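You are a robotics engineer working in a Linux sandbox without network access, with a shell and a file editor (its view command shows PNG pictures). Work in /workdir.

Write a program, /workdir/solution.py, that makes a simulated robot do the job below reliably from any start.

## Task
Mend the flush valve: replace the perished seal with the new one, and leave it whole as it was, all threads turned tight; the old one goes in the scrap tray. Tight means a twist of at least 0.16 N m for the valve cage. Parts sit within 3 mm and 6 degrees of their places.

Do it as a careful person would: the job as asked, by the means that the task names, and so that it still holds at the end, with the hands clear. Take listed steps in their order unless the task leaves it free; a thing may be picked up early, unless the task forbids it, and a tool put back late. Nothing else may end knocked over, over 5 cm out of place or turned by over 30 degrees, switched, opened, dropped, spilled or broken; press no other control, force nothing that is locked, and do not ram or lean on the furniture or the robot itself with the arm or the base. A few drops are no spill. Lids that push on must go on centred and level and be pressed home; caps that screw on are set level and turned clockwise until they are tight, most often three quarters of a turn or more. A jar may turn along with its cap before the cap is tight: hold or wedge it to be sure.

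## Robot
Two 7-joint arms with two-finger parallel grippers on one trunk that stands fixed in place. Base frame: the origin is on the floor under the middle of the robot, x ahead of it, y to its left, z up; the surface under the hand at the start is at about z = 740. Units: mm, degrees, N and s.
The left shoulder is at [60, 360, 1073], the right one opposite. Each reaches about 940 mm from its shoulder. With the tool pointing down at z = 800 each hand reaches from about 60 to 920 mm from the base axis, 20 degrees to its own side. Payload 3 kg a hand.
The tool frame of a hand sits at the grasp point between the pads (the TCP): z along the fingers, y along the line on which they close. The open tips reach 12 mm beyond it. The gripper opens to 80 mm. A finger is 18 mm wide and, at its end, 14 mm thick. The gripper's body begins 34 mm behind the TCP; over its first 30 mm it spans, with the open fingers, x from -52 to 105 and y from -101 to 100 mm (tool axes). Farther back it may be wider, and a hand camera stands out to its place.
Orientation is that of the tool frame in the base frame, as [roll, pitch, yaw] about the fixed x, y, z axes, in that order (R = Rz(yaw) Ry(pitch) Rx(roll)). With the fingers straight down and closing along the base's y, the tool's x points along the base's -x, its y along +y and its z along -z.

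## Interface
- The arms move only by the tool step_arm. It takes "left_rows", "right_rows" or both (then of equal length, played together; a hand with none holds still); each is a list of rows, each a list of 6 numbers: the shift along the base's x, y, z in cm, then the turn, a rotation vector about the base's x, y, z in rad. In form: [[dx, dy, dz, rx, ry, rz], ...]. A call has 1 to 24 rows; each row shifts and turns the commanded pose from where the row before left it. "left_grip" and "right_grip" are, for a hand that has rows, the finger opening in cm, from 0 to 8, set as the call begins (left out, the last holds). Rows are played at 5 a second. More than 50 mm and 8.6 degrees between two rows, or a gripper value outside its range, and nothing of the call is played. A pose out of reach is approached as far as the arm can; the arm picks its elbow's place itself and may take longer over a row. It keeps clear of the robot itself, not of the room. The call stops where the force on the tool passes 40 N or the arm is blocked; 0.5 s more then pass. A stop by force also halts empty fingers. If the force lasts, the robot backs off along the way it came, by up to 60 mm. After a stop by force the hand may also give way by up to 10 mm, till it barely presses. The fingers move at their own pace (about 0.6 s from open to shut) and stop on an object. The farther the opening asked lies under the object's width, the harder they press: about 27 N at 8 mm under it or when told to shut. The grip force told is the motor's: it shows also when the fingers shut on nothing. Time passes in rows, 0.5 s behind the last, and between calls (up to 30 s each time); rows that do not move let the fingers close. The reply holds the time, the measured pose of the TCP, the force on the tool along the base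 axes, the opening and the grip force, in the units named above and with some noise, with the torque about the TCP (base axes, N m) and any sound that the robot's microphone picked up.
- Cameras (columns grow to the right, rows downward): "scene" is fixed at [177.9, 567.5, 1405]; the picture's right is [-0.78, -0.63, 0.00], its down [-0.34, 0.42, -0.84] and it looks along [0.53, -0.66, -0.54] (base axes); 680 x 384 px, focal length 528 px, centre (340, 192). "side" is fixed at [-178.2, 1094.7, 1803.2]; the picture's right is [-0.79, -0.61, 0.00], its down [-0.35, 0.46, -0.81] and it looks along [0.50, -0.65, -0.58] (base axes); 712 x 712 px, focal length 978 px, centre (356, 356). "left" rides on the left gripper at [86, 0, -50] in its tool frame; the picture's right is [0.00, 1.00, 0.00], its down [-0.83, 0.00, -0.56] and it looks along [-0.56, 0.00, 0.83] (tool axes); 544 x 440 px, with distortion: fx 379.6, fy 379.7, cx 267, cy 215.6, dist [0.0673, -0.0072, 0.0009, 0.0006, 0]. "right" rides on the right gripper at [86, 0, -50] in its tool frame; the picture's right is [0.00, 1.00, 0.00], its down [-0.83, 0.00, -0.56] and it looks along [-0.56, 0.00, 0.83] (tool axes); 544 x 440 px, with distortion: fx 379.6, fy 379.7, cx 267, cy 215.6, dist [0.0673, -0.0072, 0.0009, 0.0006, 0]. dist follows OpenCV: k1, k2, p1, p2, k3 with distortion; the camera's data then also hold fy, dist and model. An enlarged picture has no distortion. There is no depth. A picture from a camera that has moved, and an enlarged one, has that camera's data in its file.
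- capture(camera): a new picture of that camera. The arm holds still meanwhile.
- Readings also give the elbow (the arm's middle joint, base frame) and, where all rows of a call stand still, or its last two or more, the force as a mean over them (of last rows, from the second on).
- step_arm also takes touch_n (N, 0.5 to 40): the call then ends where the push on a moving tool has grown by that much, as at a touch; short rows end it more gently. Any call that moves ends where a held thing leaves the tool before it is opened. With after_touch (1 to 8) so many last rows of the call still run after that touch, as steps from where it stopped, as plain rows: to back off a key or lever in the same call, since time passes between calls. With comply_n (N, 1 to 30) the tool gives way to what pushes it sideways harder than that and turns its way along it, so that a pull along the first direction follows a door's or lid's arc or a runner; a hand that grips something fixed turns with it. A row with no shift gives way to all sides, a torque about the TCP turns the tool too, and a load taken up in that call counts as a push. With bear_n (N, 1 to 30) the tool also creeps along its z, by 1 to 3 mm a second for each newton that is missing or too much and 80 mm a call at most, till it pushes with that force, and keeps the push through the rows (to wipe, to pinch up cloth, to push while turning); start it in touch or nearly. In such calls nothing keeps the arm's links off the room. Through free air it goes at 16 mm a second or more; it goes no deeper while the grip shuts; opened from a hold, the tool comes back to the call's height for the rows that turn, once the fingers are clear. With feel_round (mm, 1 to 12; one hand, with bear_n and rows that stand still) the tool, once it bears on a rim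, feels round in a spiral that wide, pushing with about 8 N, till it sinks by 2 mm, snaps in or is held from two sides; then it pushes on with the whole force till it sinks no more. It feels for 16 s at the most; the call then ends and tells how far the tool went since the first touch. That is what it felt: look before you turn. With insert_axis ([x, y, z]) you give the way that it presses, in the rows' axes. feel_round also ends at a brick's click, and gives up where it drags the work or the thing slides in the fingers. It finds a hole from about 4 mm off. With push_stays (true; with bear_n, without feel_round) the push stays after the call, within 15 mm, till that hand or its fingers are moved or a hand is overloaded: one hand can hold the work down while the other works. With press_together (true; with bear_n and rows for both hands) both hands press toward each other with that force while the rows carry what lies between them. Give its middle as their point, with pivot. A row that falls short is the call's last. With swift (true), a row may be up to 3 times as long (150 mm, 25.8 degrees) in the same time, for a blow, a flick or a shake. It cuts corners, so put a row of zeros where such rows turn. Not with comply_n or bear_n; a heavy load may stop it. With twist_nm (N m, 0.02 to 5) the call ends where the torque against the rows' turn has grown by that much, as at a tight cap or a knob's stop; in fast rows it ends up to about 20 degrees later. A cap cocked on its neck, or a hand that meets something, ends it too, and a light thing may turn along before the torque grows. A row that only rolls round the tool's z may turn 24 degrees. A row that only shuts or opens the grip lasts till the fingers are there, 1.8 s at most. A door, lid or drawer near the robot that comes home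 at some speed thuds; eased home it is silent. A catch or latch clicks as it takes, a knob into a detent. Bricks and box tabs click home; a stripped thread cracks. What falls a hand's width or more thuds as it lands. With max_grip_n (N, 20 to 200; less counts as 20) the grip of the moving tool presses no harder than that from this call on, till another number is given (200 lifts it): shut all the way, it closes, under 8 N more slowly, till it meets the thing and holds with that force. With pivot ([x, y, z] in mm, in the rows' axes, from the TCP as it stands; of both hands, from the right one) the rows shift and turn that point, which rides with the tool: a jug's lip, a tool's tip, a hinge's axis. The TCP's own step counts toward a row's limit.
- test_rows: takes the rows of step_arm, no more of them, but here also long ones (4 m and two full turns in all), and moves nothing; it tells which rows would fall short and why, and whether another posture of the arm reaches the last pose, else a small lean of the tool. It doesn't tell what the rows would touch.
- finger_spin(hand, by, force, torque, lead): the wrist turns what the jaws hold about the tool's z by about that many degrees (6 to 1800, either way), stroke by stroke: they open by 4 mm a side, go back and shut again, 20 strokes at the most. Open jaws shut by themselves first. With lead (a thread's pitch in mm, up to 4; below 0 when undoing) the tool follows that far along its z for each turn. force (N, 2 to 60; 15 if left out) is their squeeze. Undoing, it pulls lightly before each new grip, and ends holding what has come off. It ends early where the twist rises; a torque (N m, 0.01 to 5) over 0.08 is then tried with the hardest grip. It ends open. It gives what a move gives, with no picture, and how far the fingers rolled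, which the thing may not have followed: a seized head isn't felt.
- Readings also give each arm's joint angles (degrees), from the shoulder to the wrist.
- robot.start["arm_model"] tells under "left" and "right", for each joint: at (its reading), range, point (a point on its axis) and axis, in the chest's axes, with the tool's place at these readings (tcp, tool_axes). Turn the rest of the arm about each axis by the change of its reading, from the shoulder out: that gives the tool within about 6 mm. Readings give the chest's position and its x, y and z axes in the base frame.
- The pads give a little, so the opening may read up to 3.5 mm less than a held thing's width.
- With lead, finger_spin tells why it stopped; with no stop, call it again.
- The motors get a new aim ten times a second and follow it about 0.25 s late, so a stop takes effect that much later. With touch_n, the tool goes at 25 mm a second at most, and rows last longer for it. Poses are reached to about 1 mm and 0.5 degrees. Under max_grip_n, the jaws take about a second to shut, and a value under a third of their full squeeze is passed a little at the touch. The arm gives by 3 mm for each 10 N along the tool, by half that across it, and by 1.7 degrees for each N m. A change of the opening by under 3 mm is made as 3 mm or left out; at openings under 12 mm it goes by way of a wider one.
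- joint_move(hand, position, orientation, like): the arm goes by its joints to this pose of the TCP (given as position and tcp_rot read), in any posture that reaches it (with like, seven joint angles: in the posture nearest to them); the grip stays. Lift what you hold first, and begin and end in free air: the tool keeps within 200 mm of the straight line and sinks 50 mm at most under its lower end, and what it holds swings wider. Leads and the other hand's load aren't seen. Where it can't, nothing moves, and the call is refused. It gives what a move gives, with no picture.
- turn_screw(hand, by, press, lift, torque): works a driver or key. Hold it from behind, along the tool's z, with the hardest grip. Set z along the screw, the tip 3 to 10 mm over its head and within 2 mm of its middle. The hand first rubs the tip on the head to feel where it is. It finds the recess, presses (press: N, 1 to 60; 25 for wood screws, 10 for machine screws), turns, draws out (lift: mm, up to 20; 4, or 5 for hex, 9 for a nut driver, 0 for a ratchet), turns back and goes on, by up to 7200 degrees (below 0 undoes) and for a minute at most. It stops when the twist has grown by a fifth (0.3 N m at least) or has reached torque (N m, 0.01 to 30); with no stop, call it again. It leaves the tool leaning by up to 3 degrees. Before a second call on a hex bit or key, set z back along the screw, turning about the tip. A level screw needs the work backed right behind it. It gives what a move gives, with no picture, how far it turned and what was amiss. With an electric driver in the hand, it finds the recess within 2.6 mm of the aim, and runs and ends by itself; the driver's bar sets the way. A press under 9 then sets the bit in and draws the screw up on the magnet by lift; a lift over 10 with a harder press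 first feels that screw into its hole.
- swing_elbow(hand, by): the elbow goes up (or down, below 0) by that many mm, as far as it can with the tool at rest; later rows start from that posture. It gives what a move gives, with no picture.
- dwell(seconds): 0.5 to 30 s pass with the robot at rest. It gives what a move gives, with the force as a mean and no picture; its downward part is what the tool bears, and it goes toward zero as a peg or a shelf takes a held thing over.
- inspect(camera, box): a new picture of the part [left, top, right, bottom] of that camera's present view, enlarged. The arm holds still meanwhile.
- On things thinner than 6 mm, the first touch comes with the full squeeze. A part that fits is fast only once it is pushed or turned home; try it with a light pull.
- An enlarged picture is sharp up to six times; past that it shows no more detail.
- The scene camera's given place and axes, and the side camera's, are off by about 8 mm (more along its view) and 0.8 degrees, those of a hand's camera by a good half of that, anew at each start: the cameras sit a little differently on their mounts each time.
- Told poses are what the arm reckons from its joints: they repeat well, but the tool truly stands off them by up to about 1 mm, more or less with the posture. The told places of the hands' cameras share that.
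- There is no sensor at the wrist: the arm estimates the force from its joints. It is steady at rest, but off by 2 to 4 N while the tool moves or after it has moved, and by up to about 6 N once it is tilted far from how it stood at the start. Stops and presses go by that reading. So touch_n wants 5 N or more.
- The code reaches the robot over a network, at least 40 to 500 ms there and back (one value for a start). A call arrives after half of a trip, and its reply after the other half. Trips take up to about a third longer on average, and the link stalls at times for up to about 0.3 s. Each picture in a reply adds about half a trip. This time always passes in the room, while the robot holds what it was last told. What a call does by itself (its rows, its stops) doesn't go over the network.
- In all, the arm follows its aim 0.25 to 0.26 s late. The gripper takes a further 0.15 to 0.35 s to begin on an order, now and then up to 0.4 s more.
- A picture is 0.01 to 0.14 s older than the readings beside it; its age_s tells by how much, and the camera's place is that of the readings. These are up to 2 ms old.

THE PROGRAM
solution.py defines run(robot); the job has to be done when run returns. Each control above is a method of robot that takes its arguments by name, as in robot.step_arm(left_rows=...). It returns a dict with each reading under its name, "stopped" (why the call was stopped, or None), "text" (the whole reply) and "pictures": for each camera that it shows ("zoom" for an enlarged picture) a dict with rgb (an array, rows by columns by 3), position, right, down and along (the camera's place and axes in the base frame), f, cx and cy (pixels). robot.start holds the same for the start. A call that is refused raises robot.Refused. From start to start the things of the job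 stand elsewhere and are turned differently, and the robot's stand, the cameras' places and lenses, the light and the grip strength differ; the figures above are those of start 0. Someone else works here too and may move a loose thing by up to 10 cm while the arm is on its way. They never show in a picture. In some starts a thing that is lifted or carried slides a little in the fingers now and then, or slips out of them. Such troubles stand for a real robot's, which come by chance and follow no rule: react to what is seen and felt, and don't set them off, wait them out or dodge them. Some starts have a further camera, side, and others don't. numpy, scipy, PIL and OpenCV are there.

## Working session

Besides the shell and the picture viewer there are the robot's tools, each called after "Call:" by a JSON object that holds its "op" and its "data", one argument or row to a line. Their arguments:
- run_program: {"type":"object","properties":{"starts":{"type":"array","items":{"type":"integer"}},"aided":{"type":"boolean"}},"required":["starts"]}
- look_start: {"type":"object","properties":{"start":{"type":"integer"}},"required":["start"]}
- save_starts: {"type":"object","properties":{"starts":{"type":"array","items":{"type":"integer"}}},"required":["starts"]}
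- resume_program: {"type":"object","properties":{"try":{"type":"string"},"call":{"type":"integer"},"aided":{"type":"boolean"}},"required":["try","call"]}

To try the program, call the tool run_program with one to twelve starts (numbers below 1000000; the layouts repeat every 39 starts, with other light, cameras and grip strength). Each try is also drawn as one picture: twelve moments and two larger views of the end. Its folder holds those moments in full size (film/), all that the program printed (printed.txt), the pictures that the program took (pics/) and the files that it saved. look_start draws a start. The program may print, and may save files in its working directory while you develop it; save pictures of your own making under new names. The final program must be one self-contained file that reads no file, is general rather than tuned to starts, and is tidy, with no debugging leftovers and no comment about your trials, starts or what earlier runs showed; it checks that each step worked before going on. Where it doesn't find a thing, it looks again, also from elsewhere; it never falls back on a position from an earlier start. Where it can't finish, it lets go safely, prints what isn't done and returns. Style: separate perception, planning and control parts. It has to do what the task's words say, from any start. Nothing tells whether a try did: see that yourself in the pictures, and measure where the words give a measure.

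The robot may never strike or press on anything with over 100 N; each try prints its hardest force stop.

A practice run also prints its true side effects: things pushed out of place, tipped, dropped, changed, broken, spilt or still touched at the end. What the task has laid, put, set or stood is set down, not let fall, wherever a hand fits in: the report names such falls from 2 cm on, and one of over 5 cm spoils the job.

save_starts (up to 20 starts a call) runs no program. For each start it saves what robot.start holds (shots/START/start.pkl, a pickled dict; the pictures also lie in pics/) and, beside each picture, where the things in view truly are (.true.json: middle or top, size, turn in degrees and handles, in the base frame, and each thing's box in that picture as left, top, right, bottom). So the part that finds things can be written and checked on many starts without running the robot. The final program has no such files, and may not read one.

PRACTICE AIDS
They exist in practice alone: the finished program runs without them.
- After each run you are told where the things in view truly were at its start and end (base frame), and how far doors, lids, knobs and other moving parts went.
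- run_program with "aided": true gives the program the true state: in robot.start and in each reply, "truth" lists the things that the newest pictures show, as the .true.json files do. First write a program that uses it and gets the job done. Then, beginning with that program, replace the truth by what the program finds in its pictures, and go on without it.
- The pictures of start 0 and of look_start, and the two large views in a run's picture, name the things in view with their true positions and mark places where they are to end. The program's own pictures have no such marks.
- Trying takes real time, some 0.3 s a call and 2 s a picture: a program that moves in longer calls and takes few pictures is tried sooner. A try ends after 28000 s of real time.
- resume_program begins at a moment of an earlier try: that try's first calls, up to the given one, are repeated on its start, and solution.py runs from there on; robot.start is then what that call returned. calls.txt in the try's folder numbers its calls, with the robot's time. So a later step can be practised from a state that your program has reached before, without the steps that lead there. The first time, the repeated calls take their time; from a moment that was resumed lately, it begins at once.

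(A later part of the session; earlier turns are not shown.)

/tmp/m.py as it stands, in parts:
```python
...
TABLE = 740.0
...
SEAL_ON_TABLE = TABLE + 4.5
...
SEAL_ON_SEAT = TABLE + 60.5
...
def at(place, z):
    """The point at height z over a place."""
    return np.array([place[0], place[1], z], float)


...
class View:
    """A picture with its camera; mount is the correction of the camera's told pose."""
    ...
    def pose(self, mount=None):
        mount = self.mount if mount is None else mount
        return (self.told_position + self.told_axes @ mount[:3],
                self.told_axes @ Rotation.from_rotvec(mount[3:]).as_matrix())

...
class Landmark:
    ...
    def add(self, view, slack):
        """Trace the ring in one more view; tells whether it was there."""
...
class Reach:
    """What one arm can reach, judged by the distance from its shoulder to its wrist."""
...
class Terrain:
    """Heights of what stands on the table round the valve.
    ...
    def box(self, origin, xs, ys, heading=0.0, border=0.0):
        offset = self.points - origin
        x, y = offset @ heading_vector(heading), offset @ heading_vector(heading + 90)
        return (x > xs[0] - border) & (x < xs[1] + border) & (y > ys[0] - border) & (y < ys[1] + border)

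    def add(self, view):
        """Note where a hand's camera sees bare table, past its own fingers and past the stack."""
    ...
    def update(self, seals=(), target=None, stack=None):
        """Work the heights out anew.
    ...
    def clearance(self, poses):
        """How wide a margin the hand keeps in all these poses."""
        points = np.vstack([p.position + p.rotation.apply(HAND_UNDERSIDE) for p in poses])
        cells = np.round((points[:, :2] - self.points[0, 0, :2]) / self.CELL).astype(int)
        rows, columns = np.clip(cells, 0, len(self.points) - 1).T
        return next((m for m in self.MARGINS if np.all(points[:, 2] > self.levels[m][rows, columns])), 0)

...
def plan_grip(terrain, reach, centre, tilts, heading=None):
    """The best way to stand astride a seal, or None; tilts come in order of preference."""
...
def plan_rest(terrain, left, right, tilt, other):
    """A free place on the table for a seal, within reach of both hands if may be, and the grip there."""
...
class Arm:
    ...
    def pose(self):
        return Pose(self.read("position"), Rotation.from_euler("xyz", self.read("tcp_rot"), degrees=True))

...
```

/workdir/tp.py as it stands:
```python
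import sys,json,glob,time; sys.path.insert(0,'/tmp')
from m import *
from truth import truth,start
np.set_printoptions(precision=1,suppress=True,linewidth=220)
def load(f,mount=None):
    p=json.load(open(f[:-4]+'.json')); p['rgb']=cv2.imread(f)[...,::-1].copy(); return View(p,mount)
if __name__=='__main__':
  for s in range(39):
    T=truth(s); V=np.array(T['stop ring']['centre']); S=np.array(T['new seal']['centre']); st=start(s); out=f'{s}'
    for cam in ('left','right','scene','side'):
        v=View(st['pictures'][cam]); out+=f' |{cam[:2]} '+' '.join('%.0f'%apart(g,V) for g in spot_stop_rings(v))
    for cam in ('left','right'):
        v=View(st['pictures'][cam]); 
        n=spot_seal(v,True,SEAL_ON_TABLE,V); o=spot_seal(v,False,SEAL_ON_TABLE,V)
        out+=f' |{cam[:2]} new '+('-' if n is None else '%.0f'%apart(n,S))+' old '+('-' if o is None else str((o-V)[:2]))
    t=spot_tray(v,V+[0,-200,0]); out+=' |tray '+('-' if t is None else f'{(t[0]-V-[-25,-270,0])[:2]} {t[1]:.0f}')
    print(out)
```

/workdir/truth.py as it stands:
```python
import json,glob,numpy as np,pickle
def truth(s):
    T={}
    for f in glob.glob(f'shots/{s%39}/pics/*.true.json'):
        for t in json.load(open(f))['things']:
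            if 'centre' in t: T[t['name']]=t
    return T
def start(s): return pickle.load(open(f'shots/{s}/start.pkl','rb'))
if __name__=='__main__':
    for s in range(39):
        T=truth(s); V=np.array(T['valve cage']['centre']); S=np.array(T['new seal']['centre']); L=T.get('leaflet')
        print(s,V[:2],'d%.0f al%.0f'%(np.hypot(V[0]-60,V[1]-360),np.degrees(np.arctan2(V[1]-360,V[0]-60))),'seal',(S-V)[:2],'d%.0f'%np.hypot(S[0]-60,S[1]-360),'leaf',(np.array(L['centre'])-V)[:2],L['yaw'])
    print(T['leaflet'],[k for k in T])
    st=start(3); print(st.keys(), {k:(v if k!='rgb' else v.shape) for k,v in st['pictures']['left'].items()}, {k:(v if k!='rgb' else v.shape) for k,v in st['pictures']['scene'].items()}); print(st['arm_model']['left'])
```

```bash
cd /workdir && time python3 tp.py | cut -c1-250
```

```text
0 |le 2 315 |ri 7 |sc 8 |si 16 |le new - old - |ri new - old - |tray [1. 5.] 90
1 |le 13 297 |ri 12 |sc 17 |si 27 |le new 8 old - |ri new - old - |tray [-1. -4.] 90
2 |le 8 |ri 3 |sc 14 |si 7 |le new 3 old - |ri new - old - |tray [ 7. -2.] 90
3 |le  |ri 10 |sc 30 |si 4 |le new 7 old - |ri new - old - |tray [-2. -5.] 90
4 |le 305 |ri  |sc 25 |si 2 |le new 1 old - |ri new - old - |tray [ 5. -5.] 90
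5 |le 304 |ri  |sc 24 |si 11 |le new 2 old - |ri new - old - |tray [ 7.8 -5. ] 89
6 |le 19 |ri 5 |sc 9 |si 16 |le new 8 old - |ri new - old - |tray [ 2.8 -1.5] 89
7 |le  |ri  |sc 19 |si 8 |le new 5 old - |ri new - old - |tray [-2.  0.] 90
8 |le 18 |ri  |sc 33 |si 9 241 |le new 7 old - |ri new - old - |tray [-4. -3.] 90
9 |le 14 |ri 12 |sc 10 |si 19 |le new 7 old - |ri new - old - |tray -
10 |le 13 |ri 15 |sc 53 |si 8 |le new 4 old - |ri new 10 old - |tray [-5.  1.] 90
11 |le 11 260 |ri  |sc 17 |si 7 |le new 7 old - |ri new - old - |tray [1. 0.] 90
12 |le 4 178 |ri 11 |sc 16 |si 15 |le new 6 old - |ri new - old - |tray [11.9 -5.3] 91
13 |le 7 301 |ri  |sc 41 |si 6 |le new 6 old - |ri new 13 old - |tray [-7.  3.] 90
14 |le 10 |ri  |sc 2 |si 24 |le new 7 old - |ri new - old - |tray -
15 |le 9 |ri  |sc 15 |si 43 |le new 7 old - |ri new - old - |tray [-3.  0.] 90
16 |le 334 |ri 10 |sc 36 |si 6 |le new 3 old - |ri new - old - |tray [ 2. -3.] 90
17 |le 5 254 |ri 7 |sc 15 |si 19 |le new 2 old - |ri new - old - |tray [6. 2.] 90
18 |le 10 |ri 25 |sc 7 |si 8 188 |le new - old - |ri new - old - |tray [ 8. -8.] 90
19 |le 321 |ri  |sc 13 |si 26 |le new 4 old - |ri new - old - |tray -
20 |le  |ri 9 |sc 16 |si 11 |le new 12 old - |ri new - old - |tray [-3. -2.] 90
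21 |le 8 267 |ri  |sc 39 |si 13 |le new 3 old - |ri new - old - |tray [ 5.8 -6. ] 91
22 |le 336 |ri  |sc 37 |si 7 |le new 1 old - |ri new - old - |tray [3. 5.] 90
23 |le 15 |ri  |sc 5 |si 13 |le new - old - |ri new 11 old - |tray [-0. -7.] 90
24 |le 9 295 |ri 11 |sc 9 |si 16 |le new 8 old - |ri new 10 old - |tray [-4. -4.] 90
25 |le 257 |ri 6 |sc 11 |si 30 |le new 12 old - |ri new - old - |tray [ 5. -5.] 90
26 |le 18 |ri  |sc  |si 16 306 |le new 9 old - |ri new - old - |tray [ 5. -9.] 90
27 |le 12 |ri  |sc 13 |si 7 |le new 3 old - |ri new - old - |tray [ 4. -3.] 90
28 |le 4 242 |ri 20 |sc 14 |si 18 220 |le new 6 old - |ri new - old - |tray [ 1. -1.] 90
29 |le 12 |ri 15 |sc 26 |si 9 |le new 6 old - |ri new 11 old - |tray [-4. -2.] 90
30 |le 13 |ri  |sc 13 |si 17 |le new 8 old - |ri new - old - |tray [-7. -4.] 90
31 |le 297 |ri 18 |sc 16 |si 13 |le new 6 old - |ri new - old - |tray [-2. -3.] 90
32 |le  |ri 11 |sc 14 |si 2 |le new 3 old - |ri new - old - |tray [-1. -5.] 90
33 |le 11 241 |ri  |sc 26 |si 17 |le new 3 old - |ri new - old - |tray [4. 0.] 90
34 |le 12 321 |ri 26 |sc 20 |si 7 |le new 6 old - |ri new 11 old - |tray [-2.4  6.6] 91
35 |le  |ri 13 |sc 22 |si 14 |le new 9 old - |ri new 10 old - |tray [-1.  0.] 90
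36 |le 18 |ri  |sc 7 |si 2 226 |le new 8 old [122.4 -81.6] |ri new - old - |tray [0. 0.] 90
37 |le 8 |ri 5 |sc 10 |si 27 |le new 5 old - |ri new - old - |tray [11. -8.] 90
38 |le  |ri 7 |sc 15 |si 6 |le new 6 old - |ri new - old - |tray [3. 0.] 90
real	0m38.998s
user	0m36.443s
sys	0m2.823s
```

```bash
cd /workdir && cat > tq.py <<'E'
import sys,time; sys.path.insert(0,'/tmp')
from m import *
from truth import truth,start
np.set_printoptions(precision=0,suppress=True,linewidth=220)
def G(g):
    if g is None: return 'None'
    y=g.pose.rotation.apply([0,1,0]); return f"h{np.degrees(np.arctan2(-y[0], y[1])):.0f}t{g.tilt}"
ims=[]
for s in [int(a) for a in sys.argv[1:]] or range(39):
    T=truth(s); V=at(T['stop ring']['centre'],TABLE); S=at(T['new seal']['centre'],SEAL_ON_TABLE); st=start(s)
    L=Reach(np.add(st['chest position'],st['arm_model']['left']['point'][0])); R=Reach(np.add(st['chest position'],st['arm_model']['right']['point'][0]))
    t0=time.process_time()
    t=Terrain(V)
    for c in ('left','right'): t.add(View(st['pictures'][c]))
    t.bare|=t.box(V,(-400,40),(-200,400))
    park=(V+[-140,-190,0],-15)
    t.update([S],None,park)
    g=plan_grip(t,L,at(V,SEAL_ON_SEAT),[0,6,12,18,24],heading=-55)
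    t1=time.process_time()
    try: p,gr=plan_rest(t,L,R,g.tilt if g else 0,S)
    except Trouble as e: p,gr=V,None
    t2=time.process_time()
    t.update([p],S,park)
    gn=plan_grip(t,L,S,[g.tilt if g else 0,0,10,-10,18,-18,25],heading=-45)
    t.update([],p,None)
    go=plan_grip(t,R,p,[0,10,18,-10])
    print(s,V[:2],'seal',(S-V)[:2],'seat',G(g),'rest',(p-V)[:2],G(gr),'new',G(gn),t.clearance([gn.pose]) if gn else '', 'old',G(go),'%.1f %.1f %.1f'%(t1-t0,t2-t1,time.process_time()-t2), L.shoulder)
E
time python3 tq.py
```

```text
0 [710. -20.] seal [-172.   66.] seat h-55t0 rest [-30. 150.] h-50t0 new h-43t0 16 old h-22t10 0.4 0.1 0.2 [  60.  360. 1073.]
1 [660. 130.] seal [ 57. 175.] seat h-56t0 rest [-125.    0.] h-126t0 new h-45t0 0 old h46t0 0.4 0.0 0.2 [  60.  360. 1073.]
2 [710.  30.] seal [-52. 155.] seat h-57t0 rest [-125.    0.] h-132t0 new h-46t0 16 old h37t0 0.4 0.0 0.2 [  60.  360. 1073.]
3 [610.  30.] seal [-10. 245.] seat h-56t0 rest [-125.    0.] h-133t0 new h-44t0 16 old h43t0 0.3 0.0 0.2 [  60.  360. 1073.]
4 [660. 130.] seal [-71. 106.] seat h-56t0 rest [-125.    0.] h-126t0 new h-43t0 16 old h46t0 0.4 0.0 0.2 [  60.  360. 1073.]
5 [760. -20.] seal [  9. 224.] seat h-54t6 rest [-125.   30.] h-51t6 new h-47t6 16 old h33t0 0.3 0.1 0.2 [  60.  360. 1073.]
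6 [710.  80.] seal [-155.   86.] seat h-53t0 rest [-30. 150.] h-52t0 new h-46t0 16 old None 0.3 0.3 0.2 [  60.  360. 1073.]
7 [760. -70.] seal [ 10. 167.] seat h-57t12 rest [-125.   30.] h-50t12 new h-45t12 5 old h29t0 0.3 0.1 0.2 [  60.  360. 1073.]
8 [710.  30.] seal [-26. 213.] seat h-57t0 rest [-125.    0.] h-132t0 new h-46t0 16 old h37t0 0.4 0.0 0.2 [  60.  360. 1073.]
9 [610.  80.] seal [-103.   64.] seat h-57t0 rest [-30. 150.] h-49t0 new h-46t0 16 old h-21t10 0.3 0.1 0.2 [  60.  360. 1073.]
10 [710.  80.] seal [-107.  110.] seat h-53t0 rest [-125.    0.] h-128t0 new h-47t0 16 old h40t0 0.3 0.0 0.2 [  60.  360. 1073.]
11 [660.  80.] seal [-32. 150.] seat h-55t0 rest [-125.    0.] h-126t0 new h-43t0 16 old h43t0 0.3 0.0 0.2 [  60.  360. 1073.]
12 [810. 130.] seal [  8. 176.] seat h-57t0 rest [-160.    0.] h-101t0 new h-44t0 8 old h40t0 0.3 0.1 0.2 [  60.  360. 1073.]
13 [760.  80.] seal [-152.  -57.] seat h-57t0 rest [-125.   60.] h-51t0 new None  old h21t0 0.4 0.1 0.3 [  60.  360. 1073.]
14 [660. 130.] seal [ 21. 173.] seat h-56t0 rest [-125.    0.] h-126t0 new h-45t0 5 old h46t0 0.4 0.0 0.2 [  60.  360. 1073.]
15 [760.  30.] seal [-15. 194.] seat h-55t0 rest [-125.    0.] h-125t0 new h-46t0 16 old h34t0 0.4 0.0 0.2 [  60.  360. 1073.]
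16 [660.  30.] seal [-75. 228.] seat h-54t0 rest [-125.    0.] h-135t0 new h-46t0 16 old h39t0 0.3 0.0 0.2 [  60.  360. 1073.]
17 [760.  30.] seal [-128.  275.] seat h-55t0 rest [-125.    0.] h-125t0 new h-45t0 16 old h34t0 0.3 0.0 0.2 [  60.  360. 1073.]
18 [660.  30.] seal [-173.  -30.] seat h-54t0 rest [-30. 150.] h-48t0 new h-85t25 16 old h-22t10 0.3 0.1 0.3 [  60.  360. 1073.]
19 [610.  80.] seal [-10. 212.] seat h-57t0 rest [-125.    0.] h-133t0 new h-47t0 16 old h41t0 0.3 0.0 0.2 [  60.  360. 1073.]
20 [760.  80.] seal [  2. 207.] seat h-57t0 rest [-125.    0.] h-126t0 new h-46t0 16 old h37t0 0.3 0.0 0.2 [  60.  360. 1073.]
21 [660. 130.] seal [90.  1.] seat h-56t0 rest [-125.    0.] h-126t0 new None  old h46t0 0.4 0.0 0.3 [  60.  360. 1073.]
22 [610.  80.] seal [ 17. 256.] seat h-57t0 rest [-125.    0.] h-133t0 new h-47t0 0 old h41t0 0.4 0.0 0.2 [  60.  360. 1073.]
23 [610. -20.] seal [133. -69.] seat h-55t0 rest [-125.    0.] h-132t0 new h-68t18 0 old h39t0 0.4 0.0 0.2 [  60.  360. 1073.]
24 [610. -20.] seal [ 52. 146.] seat h-55t0 rest [-125.    0.] h-132t0 new h-46t0 5 old h39t0 0.4 0.0 0.2 [  60.  360. 1073.]
25 [660. -20.] seal [ 34. 216.] seat h-57t0 rest [-125.    0.] h-134t0 new h-44t0 8 old h36t0 0.3 0.0 0.2 [  60.  360. 1073.]
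26 [660.  80.] seal [125. 179.] seat h-55t0 rest [-125.    0.] h-126t0 new h-43t0 0 old h43t0 0.3 0.0 0.2 [  60.  360. 1073.]
27 [710.  80.] seal [-200.   99.] seat h-53t0 rest [-125.    0.] h-128t0 new h-47t0 16 old h40t0 0.4 0.0 0.2 [  60.  360. 1073.]
28 [760.  80.] seal [-41. 165.] seat h-57t0 rest [-125.    0.] h-126t0 new h-45t0 16 old h37t0 0.3 0.0 0.2 [  60.  360. 1073.]
29 [760. -20.] seal [ 87. 120.] seat h-53t6 rest [-125.   30.] h-51t6 new h-58t25 0 old h33t0 0.3 0.1 0.2 [  60.  360. 1073.]
30 [810. 130.] seal [-25. 160.] seat h-57t0 rest [-160.    0.] h-101t0 new h-46t0 16 old h40t0 0.4 0.1 0.2 [  60.  360. 1073.]
31 [610. -20.] seal [ 56. 140.] seat h-55t0 rest [-125.    0.] h-132t0 new h-47t0 0 old h39t0 0.3 0.0 0.2 [  60.  360. 1073.]
32 [660.  30.] seal [  2. 165.] seat h-54t0 rest [-125.    0.] h-135t0 new h-45t0 16 old h39t0 0.4 0.0 0.2 [  60.  360. 1073.]
33 [660. -70.] seal [-94. 250.] seat h-56t0 rest [-125.    0.] h-132t0 new h-45t0 16 old h31t0 0.3 0.0 0.2 [  60.  360. 1073.]
34 [760.  30.] seal [-162.    6.] seat h-55t0 rest [-125.  120.] h-50t0 new h-96t0 16 old h42t0 0.4 0.1 0.2 [  60.  360. 1073.]
35 [710. -20.] seal [ 42. 201.] seat h-55t0 rest [-125.    0.] h-136t0 new h-44t0 5 old h33t0 0.3 0.0 0.2 [  60.  360. 1073.]
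36 [710.  80.] seal [-84. 144.] seat h-53t0 rest [-125.    0.] h-128t0 new h-43t0 16 old h40t0 0.3 0.0 0.2 [  60.  360. 1073.]
37 [760.  80.] seal [-42. 162.] seat h-57t0 rest [-125.    0.] h-126t0 new h-45t0 16 old h37t0 0.3 0.0 0.2 [  60.  360. 1073.]
38 [660.  80.] seal [-14. 191.] seat h-55t0 rest [-125.    0.] h-126t0 new h-44t0 16 old h43t0 0.3 0.0 0.2 [  60.  360. 1073.]
real	0m24.682s
user	0m23.190s
sys	0m1.249s
```

Call:
{"op": "run_program", "data": {
  "starts": [0,6,7,12,13,18,21,23,24,26,29,33],
  "aided": true
}}

```text
start 0: the program ran to its end; ended at 127 s after 63 calls; force stops 0; side effects: none; picture: runs/017_start0/film.png
truly, at the start (base frame, mm): new seal middle [538.0, 46.0, 744.0], turned 26.0 degrees; lift tube middle [710.0, -20.0, 856.0], turned -90.0 degrees; stop ring middle [710.0, -20.0, 874.0], turned -90.0 degrees; flush button middle [710.0, -20.0, 916.0], turned -90.0 degrees; valve cage middle [710.0, -20.0, 819.0], turned -90.0 degrees; perished seal middle [710.0, -20.0, 800.0], turned -90.0 degrees; scrap tray top [685.0, -290.0, 744.0], turned -90.0 degrees
truly, at the end (base frame, mm): new seal middle [538.0, 46.0, 744.0], turned 26.0 degrees; lift tube middle [710.0, -20.0, 856.0], turned -90.0 degrees; stop ring middle [710.0, -20.0, 880.0], turned 113.0 degrees; flush button middle [710.0, -20.0, 916.0], turned -90.0 degrees; valve cage middle [710.0, -20.0, 825.0], turned 115.0 degrees; perished seal middle [710.0, -20.0, 800.0], turned -90.0 degrees; scrap tray top [685.0, -290.0, 744.0], turned -90.0 degrees; scrap tray middle [685.0, -290.0, 752.0], turned -90.0 degrees
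                           ~~~~~~~~~~~~~~~~^^
  File "solution.py", line 963, in watch_valve
    self.travel(self.left, Pose(eye - rotation.apply(CAMERA_AT), rotation), opening=80)
    ~~~~~~~~~~~^^^^^^^^^^^^^^^^^^^^^^^^^^^^^^^^^^^^^^^^^^^^^^^^^^^^^^^^^^^^^^^^^^^^^^^^
  File "solution.py", line 850, in travel
    route = self.terrain.route(arm.pose, goal)
  File "solution.py", line 521, in route
    return [a] * (z > start.position[2] + 1) + [b] * (z > goal.position[2] + 1) + [goal]
           ~~~~^~~~~~~~~~~~~~~~~~~~~~~~~~~~~
TypeError: can't multiply sequence by non-int of type 'numpy.bool'

start 6: the program ran to its end; ended at 125 s after 62 calls; force stops 0; side effects: none; picture: runs/017_start6/film.png
truly, at the start (base frame, mm): new seal middle [555.0, 166.0, 744.0], turned 82.0 degrees; lift tube middle [710.0, 80.0, 856.0], turned -90.0 degrees; stop ring middle [710.0, 80.0, 874.0], turned -90.0 degrees; flush button middle [710.0, 80.0, 916.0], turned -90.0 degrees; valve cage middle [710.0, 80.0, 819.0], turned -90.0 degrees; perished seal middle [710.0, 80.0, 800.0], turned -90.0 degrees; scrap tray top [685.0, -190.0, 744.0], turned -90.0 degrees; scrap tray middle [685.0, -190.0, 752.0], turned -90.0 degrees
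truly, at the end (base frame, mm): new seal middle [555.0, 166.0, 744.0], turned 82.0 degrees; lift tube middle [710.0, 80.0, 856.0], turned -90.0 degrees; stop ring middle [710.0, 80.0, 880.0], turned 118.0 degrees; flush button middle [710.0, 80.0, 916.0], turned -90.0 degrees; valve cage middle [710.0, 80.0, 825.0], turned 118.0 degrees; perished seal middle [710.0, 80.0, 800.0], turned -90.0 degrees; scrap tray top [685.0, -190.0, 744.0], turned -90.0 degrees; scrap tray middle [685.0, -190.0, 752.0], turned -90.0 degrees; leaflet middle [911.0, 233.0, 873.0], turned -96.0 degrees
                           ~~~~~~~~~~~~~~~~^^
  File "solution.py", line 963, in watch_valve
    self.travel(self.left, Pose(eye - rotation.apply(CAMERA_AT), rotation), opening=80)
    ~~~~~~~~~~~^^^^^^^^^^^^^^^^^^^^^^^^^^^^^^^^^^^^^^^^^^^^^^^^^^^^^^^^^^^^^^^^^^^^^^^^
  File "solution.py", line 850, in travel
    route = self.terrain.route(arm.pose, goal)
  File "solution.py", line 521, in route
    return [a] * (z > start.position[2] + 1) + [b] * (z > goal.position[2] + 1) + [goal]
           ~~~~^~~~~~~~~~~~~~~~~~~~~~~~~~~~~
TypeError: can't multiply sequence by non-int of type 'numpy.bool'

start 7: the program ran to its end; ended at 129 s after 62 calls; force stops 0; side effects: none; picture: runs/017_start7/film.png
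truly, at the start (base frame, mm): new seal middle [770.0, 97.0, 744.0], turned 94.0 degrees; lift tube middle [760.0, -70.0, 856.0], turned -90.0 degrees; stop ring middle [760.0, -70.0, 874.0], turned -90.0 degrees; flush button middle [760.0, -70.0, 916.0], turned -90.0 degrees; valve cage middle [760.0, -70.0, 819.0], turned -90.0 degrees; perished seal middle [760.0, -70.0, 800.0], turned -90.0 degrees; scrap tray top [735.0, -340.0, 744.0], turned -90.0 degrees; scrap tray middle [735.0, -340.0, 752.0], turned -90.0 degrees
truly, at the end (base frame, mm): new seal middle [770.0, 97.0, 744.0], turned 94.0 degrees; lift tube middle [760.0, -70.0, 856.0], turned -90.0 degrees; stop ring middle [759.0, -70.0, 880.0], turned 125.0 degrees; flush button middle [760.0, -70.0, 916.0], turned -90.0 degrees; valve cage middle [760.0, -70.0, 825.0], turned 124.0 degrees; perished seal middle [760.0, -70.0, 800.0], turned -90.0 degrees; scrap tray top [735.0, -340.0, 744.0], turned -90.0 degrees; scrap tray middle [735.0, -340.0, 752.0], turned -90.0 degrees
                           ~~~~~~~~~~~~~~~~^^
  File "solution.py", line 963, in watch_valve
    self.travel(self.left, Pose(eye - rotation.apply(CAMERA_AT), rotation), opening=80)
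    ~~~~~~~~~~~^^^^^^^^^^^^^^^^^^^^^^^^^^^^^^^^^^^^^^^^^^^^^^^^^^^^^^^^^^^^^^^^^^^^^^^^
  File "solution.py", line 850, in travel
    route = self.terrain.route(arm.pose, goal)
  File "solution.py", line 521, in route
    return [a] * (z > start.position[2] + 1) + [b] * (z > goal.position[2] + 1) + [goal]
           ~~~~^~~~~~~~~~~~~~~~~~~~~~~~~~~~~
TypeError: can't multiply sequence by non-int of type 'numpy.bool'

start 12: the program ran to its end; ended at 124 s after 62 calls; force stops 0; side effects: none; picture: runs/017_start12/film.png
truly, at the start (base frame, mm): new seal middle [818.0, 306.0, 744.0], turned 74.0 degrees; lift tube middle [810.0, 130.0, 856.0], turned -90.0 degrees; stop ring middle [810.0, 130.0, 874.0], turned -90.0 degrees; flush button middle [810.0, 130.0, 916.0], turned -90.0 degrees; valve cage middle [810.0, 130.0, 819.0], turned -90.0 degrees; perished seal middle [810.0, 130.0, 800.0], turned -90.0 degrees; scrap tray top [785.0, -140.0, 744.0], turned -90.0 degrees; scrap tray middle [785.0, -140.0, 752.0], turned -90.0 degrees
truly, at the end (base frame, mm): new seal middle [818.0, 306.0, 744.0], turned 74.0 degrees; lift tube middle [810.0, 130.0, 856.0], turned -90.0 degrees; stop ring middle [810.0, 130.0, 880.0], turned 117.0 degrees; flush button middle [811.0, 131.0, 916.0], turned -90.0 degrees; valve cage middle [810.0, 130.0, 825.0], turned 119.0 degrees; perished seal middle [810.0, 130.0, 800.0], turned -90.0 degrees; scrap tray top [785.0, -140.0, 744.0], turned -90.0 degrees; scrap tray middle [785.0, -140.0, 752.0], turned -90.0 degrees
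                           ~~~~~~~~~~~~~~~~^^
  File "solution.py", line 963, in watch_valve
    self.travel(self.left, Pose(eye - rotation.apply(CAMERA_AT), rotation), opening=80)
    ~~~~~~~~~~~^^^^^^^^^^^^^^^^^^^^^^^^^^^^^^^^^^^^^^^^^^^^^^^^^^^^^^^^^^^^^^^^^^^^^^^^
  File "solution.py", line 850, in travel
    route = self.terrain.route(arm.pose, goal)
  File "solution.py", line 521, in route
    return [a] * (z > start.position[2] + 1) + [b] * (z > goal.position[2] + 1) + [goal]
           ~~~~^~~~~~~~~~~~~~~~~~~~~~~~~~~~~
TypeError: can't multiply sequence by non-int of type 'numpy.bool'

start 13: the program ran to its end; ended at 141 s after 64 calls; force stops 0; side effects: none; picture: runs/017_start13/film.png
truly, at the start (base frame, mm): new seal middle [608.0, 23.0, 744.0], turned -54.0 degrees; lift tube middle [760.0, 80.0, 856.0], turned -90.0 degrees; stop ring middle [760.0, 80.0, 874.0], turned -90.0 degrees; flush button middle [760.0, 80.0, 916.0], turned -90.0 degrees; valve cage middle [760.0, 80.0, 819.0], turned -90.0 degrees; perished seal middle [760.0, 80.0, 800.0], turned -90.0 degrees; scrap tray top [735.0, -190.0, 744.0], turned -90.0 degrees; scrap tray middle [735.0, -190.0, 752.0], turned -90.0 degrees
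truly, at the end (base frame, mm): new seal middle [608.0, 23.0, 744.0], turned -54.0 degrees; lift tube middle [760.0, 80.0, 856.0], turned -90.0 degrees; stop ring middle [760.0, 80.0, 880.0], turned 105.0 degrees; flush button middle [760.0, 80.0, 916.0], turned -90.0 degrees; valve cage middle [760.0, 80.0, 825.0], turned 111.0 degrees; perished seal middle [760.0, 80.0, 800.0], turned -90.0 degrees; scrap tray top [735.0, -190.0, 744.0], turned -90.0 degrees; scrap tray middle [735.0, -190.0, 752.0], turned -90.0 degrees
                           ~~~~~~~~~~~~~~~~^^
  File "solution.py", line 963, in watch_valve
    self.travel(self.left, Pose(eye - rotation.apply(CAMERA_AT), rotation), opening=80)
    ~~~~~~~~~~~^^^^^^^^^^^^^^^^^^^^^^^^^^^^^^^^^^^^^^^^^^^^^^^^^^^^^^^^^^^^^^^^^^^^^^^^
  File "solution.py", line 850, in travel
    route = self.terrain.route(arm.pose, goal)
  File "solution.py", line 521, in route
    return [a] * (z > start.position[2] + 1) + [b] * (z > goal.position[2] + 1) + [goal]
           ~~~~^~~~~~~~~~~~~~~~~~~~~~~~~~~~~
TypeError: can't multiply sequence by non-int of type 'numpy.bool'

start 18: the program ran to its end; ended at 129 s after 62 calls; force stops 0; side effects: none; picture: runs/017_start18/film.png
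truly, at the start (base frame, mm): new seal middle [487.0, 0.0, 744.0], turned -53.0 degrees; lift tube middle [660.0, 30.0, 856.0], turned -90.0 degrees; stop ring middle [660.0, 30.0, 874.0], turned -90.0 degrees; flush button middle [660.0, 30.0, 916.0], turned -90.0 degrees; valve cage middle [660.0, 30.0, 819.0], turned -90.0 degrees; perished seal middle [660.0, 30.0, 800.0], turned -90.0 degrees; scrap tray top [635.0, -240.0, 744.0], turned -90.0 degrees; leaflet middle [866.0, 43.0, 873.0], turned -74.0 degrees; scrap tray middle [635.0, -240.0, 752.0], turned -90.0 degrees
truly, at the end (base frame, mm): new seal middle [487.0, 0.0, 744.0], turned -53.0 degrees; lift tube middle [660.0, 30.0, 856.0], turned -90.0 degrees; stop ring middle [660.0, 30.0, 880.0], turned 117.0 degrees; flush button middle [660.0, 30.0, 916.0], turned -90.0 degrees; valve cage middle [660.0, 30.0, 825.0], turned 117.0 degrees; perished seal middle [660.0, 30.0, 800.0], turned -90.0 degrees; scrap tray top [635.0, -240.0, 744.0], turned -90.0 degrees; scrap tray middle [635.0, -240.0, 752.0], turned -90.0 degrees
                           ~~~~~~~~~~~~~~~~^^
  File "solution.py", line 963, in watch_valve
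    self.travel(self.left, Pose(eye - rotation.apply(CAMERA_AT), rotation), opening=80)
    ~~~~~~~~~~~^^^^^^^^^^^^^^^^^^^^^^^^^^^^^^^^^^^^^^^^^^^^^^^^^^^^^^^^^^^^^^^^^^^^^^^^
  File "solution.py", line 850, in travel
    route = self.terrain.route(arm.pose, goal)
  File "solution.py", line 521, in route
    return [a] * (z > start.position[2] + 1) + [b] * (z > goal.position[2] + 1) + [goal]
           ~~~~^~~~~~~~~~~~~~~~~~~~~~~~~~~~~
TypeError: can't multiply sequence by non-int of type 'numpy.bool'

start 21: the program ran to its end; ended at 142 s after 68 calls; force stops 0; side effects: none; picture: runs/017_start21/film.png
truly, at the start (base frame, mm): new seal middle [750.0, 131.0, 744.0], turned 101.0 degrees; lift tube middle [660.0, 130.0, 856.0], turned -90.0 degrees; stop ring middle [660.0, 130.0, 874.0], turned -90.0 degrees; flush button middle [660.0, 130.0, 916.0], turned -90.0 degrees; valve cage middle [660.0, 130.0, 819.0], turned -90.0 degrees; perished seal middle [660.0, 130.0, 800.0], turned -90.0 degrees; scrap tray top [635.0, -140.0, 744.0], turned -90.0 degrees; scrap tray middle [635.0, -140.0, 752.0], turned -90.0 degrees
truly, at the end (base frame, mm): new seal middle [750.0, 131.0, 744.0], turned 101.0 degrees; lift tube middle [660.0, 130.0, 856.0], turned -90.0 degrees; stop ring middle [659.0, 130.0, 880.0], turned 115.0 degrees; flush button middle [660.0, 130.0, 916.0], turned -90.0 degrees; valve cage middle [660.0, 130.0, 825.0], turned 114.0 degrees; perished seal middle [660.0, 130.0, 800.0], turned -90.0 degrees; scrap tray top [635.0, -140.0, 744.0], turned -90.0 degrees; scrap tray middle [635.0, -140.0, 752.0], turned -90.0 degrees
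                           ~~~~~~~~~~~~~~~~^^
  File "solution.py", line 963, in watch_valve
    self.travel(self.left, Pose(eye - rotation.apply(CAMERA_AT), rotation), opening=80)
    ~~~~~~~~~~~^^^^^^^^^^^^^^^^^^^^^^^^^^^^^^^^^^^^^^^^^^^^^^^^^^^^^^^^^^^^^^^^^^^^^^^^
  File "solution.py", line 850, in travel
    route = self.terrain.route(arm.pose, goal)
  File "solution.py", line 521, in route
    return [a] * (z > start.position[2] + 1) + [b] * (z > goal.position[2] + 1) + [goal]
           ~~~~^~~~~~~~~~~~~~~~~~~~~~~~~~~~~
TypeError: can't multiply sequence by non-int of type 'numpy.bool'

start 23: the program ran to its end; ended at 133 s after 64 calls; force stops 0; side effects: none; picture: runs/017_start23/film.png
truly, at the start (base frame, mm): new seal middle [743.0, -89.0, 744.0], turned 0.0 degrees; lift tube middle [610.0, -20.0, 856.0], turned -90.0 degrees; stop ring middle [610.0, -20.0, 874.0], turned -90.0 degrees; flush button middle [610.0, -20.0, 916.0], turned -90.0 degrees; valve cage middle [610.0, -20.0, 819.0], turned -90.0 degrees; perished seal middle [610.0, -20.0, 800.0], turned -90.0 degrees; scrap tray top [585.0, -290.0, 744.0], turned -90.0 degrees; scrap tray middle [585.0, -290.0, 752.0], turned -90.0 degrees
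truly, at the end (base frame, mm): new seal middle [743.0, -89.0, 744.0], turned 0.0 degrees; lift tube middle [610.0, -20.0, 856.0], turned -90.0 degrees; stop ring middle [610.0, -20.0, 880.0], turned 115.0 degrees; flush button middle [610.0, -20.0, 916.0], turned -90.0 degrees; valve cage middle [610.0, -20.0, 825.0], turned 115.0 degrees; perished seal middle [610.0, -20.0, 800.0], turned -90.0 degrees; scrap tray top [585.0, -290.0, 744.0], turned -90.0 degrees; scrap tray middle [585.0, -290.0, 752.0], turned -90.0 degrees
                           ~~~~~~~~~~~~~~~~^^
  File "solution.py", line 963, in watch_valve
    self.travel(self.left, Pose(eye - rotation.apply(CAMERA_AT), rotation), opening=80)
    ~~~~~~~~~~~^^^^^^^^^^^^^^^^^^^^^^^^^^^^^^^^^^^^^^^^^^^^^^^^^^^^^^^^^^^^^^^^^^^^^^^^
  File "solution.py", line 850, in travel
    route = self.terrain.route(arm.pose, goal)
  File "solution.py", line 521, in route
    return [a] * (z > start.position[2] + 1) + [b] * (z > goal.position[2] + 1) + [goal]
           ~~~~^~~~~~~~~~~~~~~~~~~~~~~~~~~~~
TypeError: can't multiply sequence by non-int of type 'numpy.bool'

start 24: the program ran to its end; ended at 126 s after 62 calls; force stops 0; side effects: none; picture: runs/017_start24/film.png
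truly, at the start (base frame, mm): new seal middle [662.0, 126.0, 744.0], turned 113.0 degrees; lift tube middle [610.0, -20.0, 856.0], turned -90.0 degrees; stop ring middle [610.0, -20.0, 874.0], turned -90.0 degrees; flush button middle [610.0, -20.0, 916.0], turned -90.0 degrees; valve cage middle [610.0, -20.0, 819.0], turned -90.0 degrees; perished seal middle [610.0, -20.0, 800.0], turned -90.0 degrees; scrap tray top [585.0, -290.0, 744.0], turned -90.0 degrees
truly, at the end (base frame, mm): new seal middle [662.0, 126.0, 744.0], turned 113.0 degrees; lift tube middle [610.0, -20.0, 856.0], turned -90.0 degrees; stop ring middle [610.0, -21.0, 880.0], turned 116.0 degrees; flush button middle [610.0, -20.0, 916.0], turned -90.0 degrees; valve cage middle [610.0, -20.0, 825.0], turned 119.0 degrees; perished seal middle [610.0, -20.0, 800.0], turned -90.0 degrees; scrap tray top [585.0, -290.0, 744.0], turned -90.0 degrees; scrap tray middle [585.0, -290.0, 752.0], turned -90.0 degrees
                           ~~~~~~~~~~~~~~~~^^
  File "solution.py", line 963, in watch_valve
    self.travel(self.left, Pose(eye - rotation.apply(CAMERA_AT), rotation), opening=80)
    ~~~~~~~~~~~^^^^^^^^^^^^^^^^^^^^^^^^^^^^^^^^^^^^^^^^^^^^^^^^^^^^^^^^^^^^^^^^^^^^^^^^
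  File "solution.py", line 850, in travel
    route = self.terrain.route(arm.pose, goal)
  File "solution.py", line 521, in route
    return [a] * (z > start.position[2] + 1) + [b] * (z > goal.position[2] + 1) + [goal]
           ~~~~^~~~~~~~~~~~~~~~~~~~~~~~~~~~~
TypeError: can't multiply sequence by non-int of type 'numpy.bool'

start 26: the program ran to its end; ended at 126 s after 62 calls; force stops 0; side effects: none; picture: runs/017_start26/film.png
truly, at the start (base frame, mm): new seal middle [785.0, 259.0, 744.0], turned 163.0 degrees; lift tube middle [660.0, 80.0, 856.0], turned -90.0 degrees; stop ring middle [660.0, 80.0, 874.0], turned -90.0 degrees; flush button middle [660.0, 80.0, 916.0], turned -90.0 degrees; valve cage middle [660.0, 80.0, 819.0], turned -90.0 degrees; perished seal middle [660.0, 80.0, 800.0], turned -90.0 degrees; scrap tray top [635.0, -190.0, 744.0], turned -90.0 degrees; scrap tray middle [635.0, -190.0, 752.0], turned -90.0 degrees
truly, at the end (base frame, mm): new seal middle [785.0, 259.0, 744.0], turned 163.0 degrees; lift tube middle [660.0, 80.0, 856.0], turned -90.0 degrees; stop ring middle [660.0, 80.0, 880.0], turned 115.0 degrees; flush button middle [660.0, 80.0, 916.0], turned -90.0 degrees; valve cage middle [660.0, 80.0, 825.0], turned 115.0 degrees; perished seal middle [660.0, 80.0, 800.0], turned -90.0 degrees; scrap tray top [635.0, -190.0, 744.0], turned -90.0 degrees; scrap tray middle [635.0, -190.0, 752.0], turned -90.0 degrees
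                           ~~~~~~~~~~~~~~~~^^
  File "solution.py", line 963, in watch_valve
    self.travel(self.left, Pose(eye - rotation.apply(CAMERA_AT), rotation), opening=80)
    ~~~~~~~~~~~^^^^^^^^^^^^^^^^^^^^^^^^^^^^^^^^^^^^^^^^^^^^^^^^^^^^^^^^^^^^^^^^^^^^^^^^
  File "solution.py", line 850, in travel
    route = self.terrain.route(arm.pose, goal)
  File "solution.py", line 521, in route
    return [a] * (z > start.position[2] + 1) + [b] * (z > goal.position[2] + 1) + [goal]
           ~~~~^~~~~~~~~~~~~~~~~~~~~~~~~~~~~
TypeError: can't multiply sequence by non-int of type 'numpy.bool'

start 29: the program ran to its end; ended at 135 s after 63 calls; force stops 0; side effects: none; picture: runs/017_start29/film.png
truly, at the start (base frame, mm): new seal middle [847.0, 100.0, 744.0], turned 92.0 degrees; lift tube middle [760.0, -20.0, 856.0], turned -90.0 degrees; stop ring middle [760.0, -20.0, 874.0], turned -90.0 degrees; flush button middle [760.0, -20.0, 916.0], turned -90.0 degrees; valve cage middle [760.0, -20.0, 819.0], turned -90.0 degrees; perished seal middle [760.0, -20.0, 800.0], turned -90.0 degrees; scrap tray top [735.0, -290.0, 744.0], turned -90.0 degrees
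truly, at the end (base frame, mm): new seal middle [847.0, 100.0, 744.0], turned 92.0 degrees; lift tube middle [761.0, -21.0, 856.0], turned -91.0 degrees; stop ring middle [760.0, -20.0, 880.0], turned 121.0 degrees; flush button middle [760.0, -20.0, 916.0], turned -97.0 degrees; valve cage middle [760.0, -20.0, 825.0], turned 120.0 degrees; perished seal middle [760.0, -20.0, 800.0], turned -90.0 degrees; scrap tray top [735.0, -290.0, 744.0], turned -90.0 degrees; scrap tray middle [735.0, -290.0, 752.0], turned -90.0 degrees
                           ~~~~~~~~~~~~~~~~^^
  File "solution.py", line 963, in watch_valve
    self.travel(self.left, Pose(eye - rotation.apply(CAMERA_AT), rotation), opening=80)
    ~~~~~~~~~~~^^^^^^^^^^^^^^^^^^^^^^^^^^^^^^^^^^^^^^^^^^^^^^^^^^^^^^^^^^^^^^^^^^^^^^^^
  File "solution.py", line 850, in travel
    route = self.terrain.route(arm.pose, goal)
  File "solution.py", line 521, in route
    return [a] * (z > start.position[2] + 1) + [b] * (z > goal.position[2] + 1) + [goal]
           ~~~~^~~~~~~~~~~~~~~~~~~~~~~~~~~~~
TypeError: can't multiply sequence by non-int of type 'numpy.bool'

start 33: the program ran to its end; ended at 144 s after 62 calls; force stops 0; side effects: none; picture: runs/017_start33/film.png
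truly, at the start (base frame, mm): new seal middle [566.0, 180.0, 744.0], turned -110.0 degrees; lift tube middle [660.0, -70.0, 856.0], turned -90.0 degrees; stop ring middle [660.0, -70.0, 874.0], turned -90.0 degrees; flush button middle [660.0, -70.0, 916.0], turned -90.0 degrees; valve cage middle [660.0, -70.0, 819.0], turned -90.0 degrees; perished seal middle [660.0, -70.0, 800.0], turned -90.0 degrees; scrap tray top [635.0, -340.0, 744.0], turned -90.0 degrees; scrap tray middle [635.0, -340.0, 752.0], turned -90.0 degrees
truly, at the end (base frame, mm): new seal middle [566.0, 180.0, 744.0], turned -110.0 degrees; lift tube middle [660.0, -70.0, 856.0], turned -90.0 degrees; stop ring middle [660.0, -70.0, 880.0], turned 117.0 degrees; flush button middle [660.0, -70.0, 916.0], turned -90.0 degrees; valve cage middle [660.0, -70.0, 825.0], turned 116.0 degrees; perished seal middle [660.0, -70.0, 800.0], turned -90.0 degrees; scrap tray top [635.0, -340.0, 744.0], turned -90.0 degrees; scrap tray middle [635.0, -340.0, 752.0], turned -90.0 degrees
                           ~~~~~~~~~~~~~~~~^^
  File "solution.py", line 963, in watch_valve
    self.travel(self.left, Pose(eye - rotation.apply(CAMERA_AT), rotation), opening=80)
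    ~~~~~~~~~~~^^^^^^^^^^^^^^^^^^^^^^^^^^^^^^^^^^^^^^^^^^^^^^^^^^^^^^^^^^^^^^^^^^^^^^^^
  File "solution.py", line 850, in travel
    route = self.terrain.route(arm.pose, goal)
  File "solution.py", line 521, in route
    return [a] * (z > start.position[2] + 1) + [b] * (z > goal.position[2] + 1) + [goal]
           ~~~~^~~~~~~~~~~~~~~~~~~~~~~~~~~~~
TypeError: can't multiply sequence by non-int of type 'numpy.bool'
```

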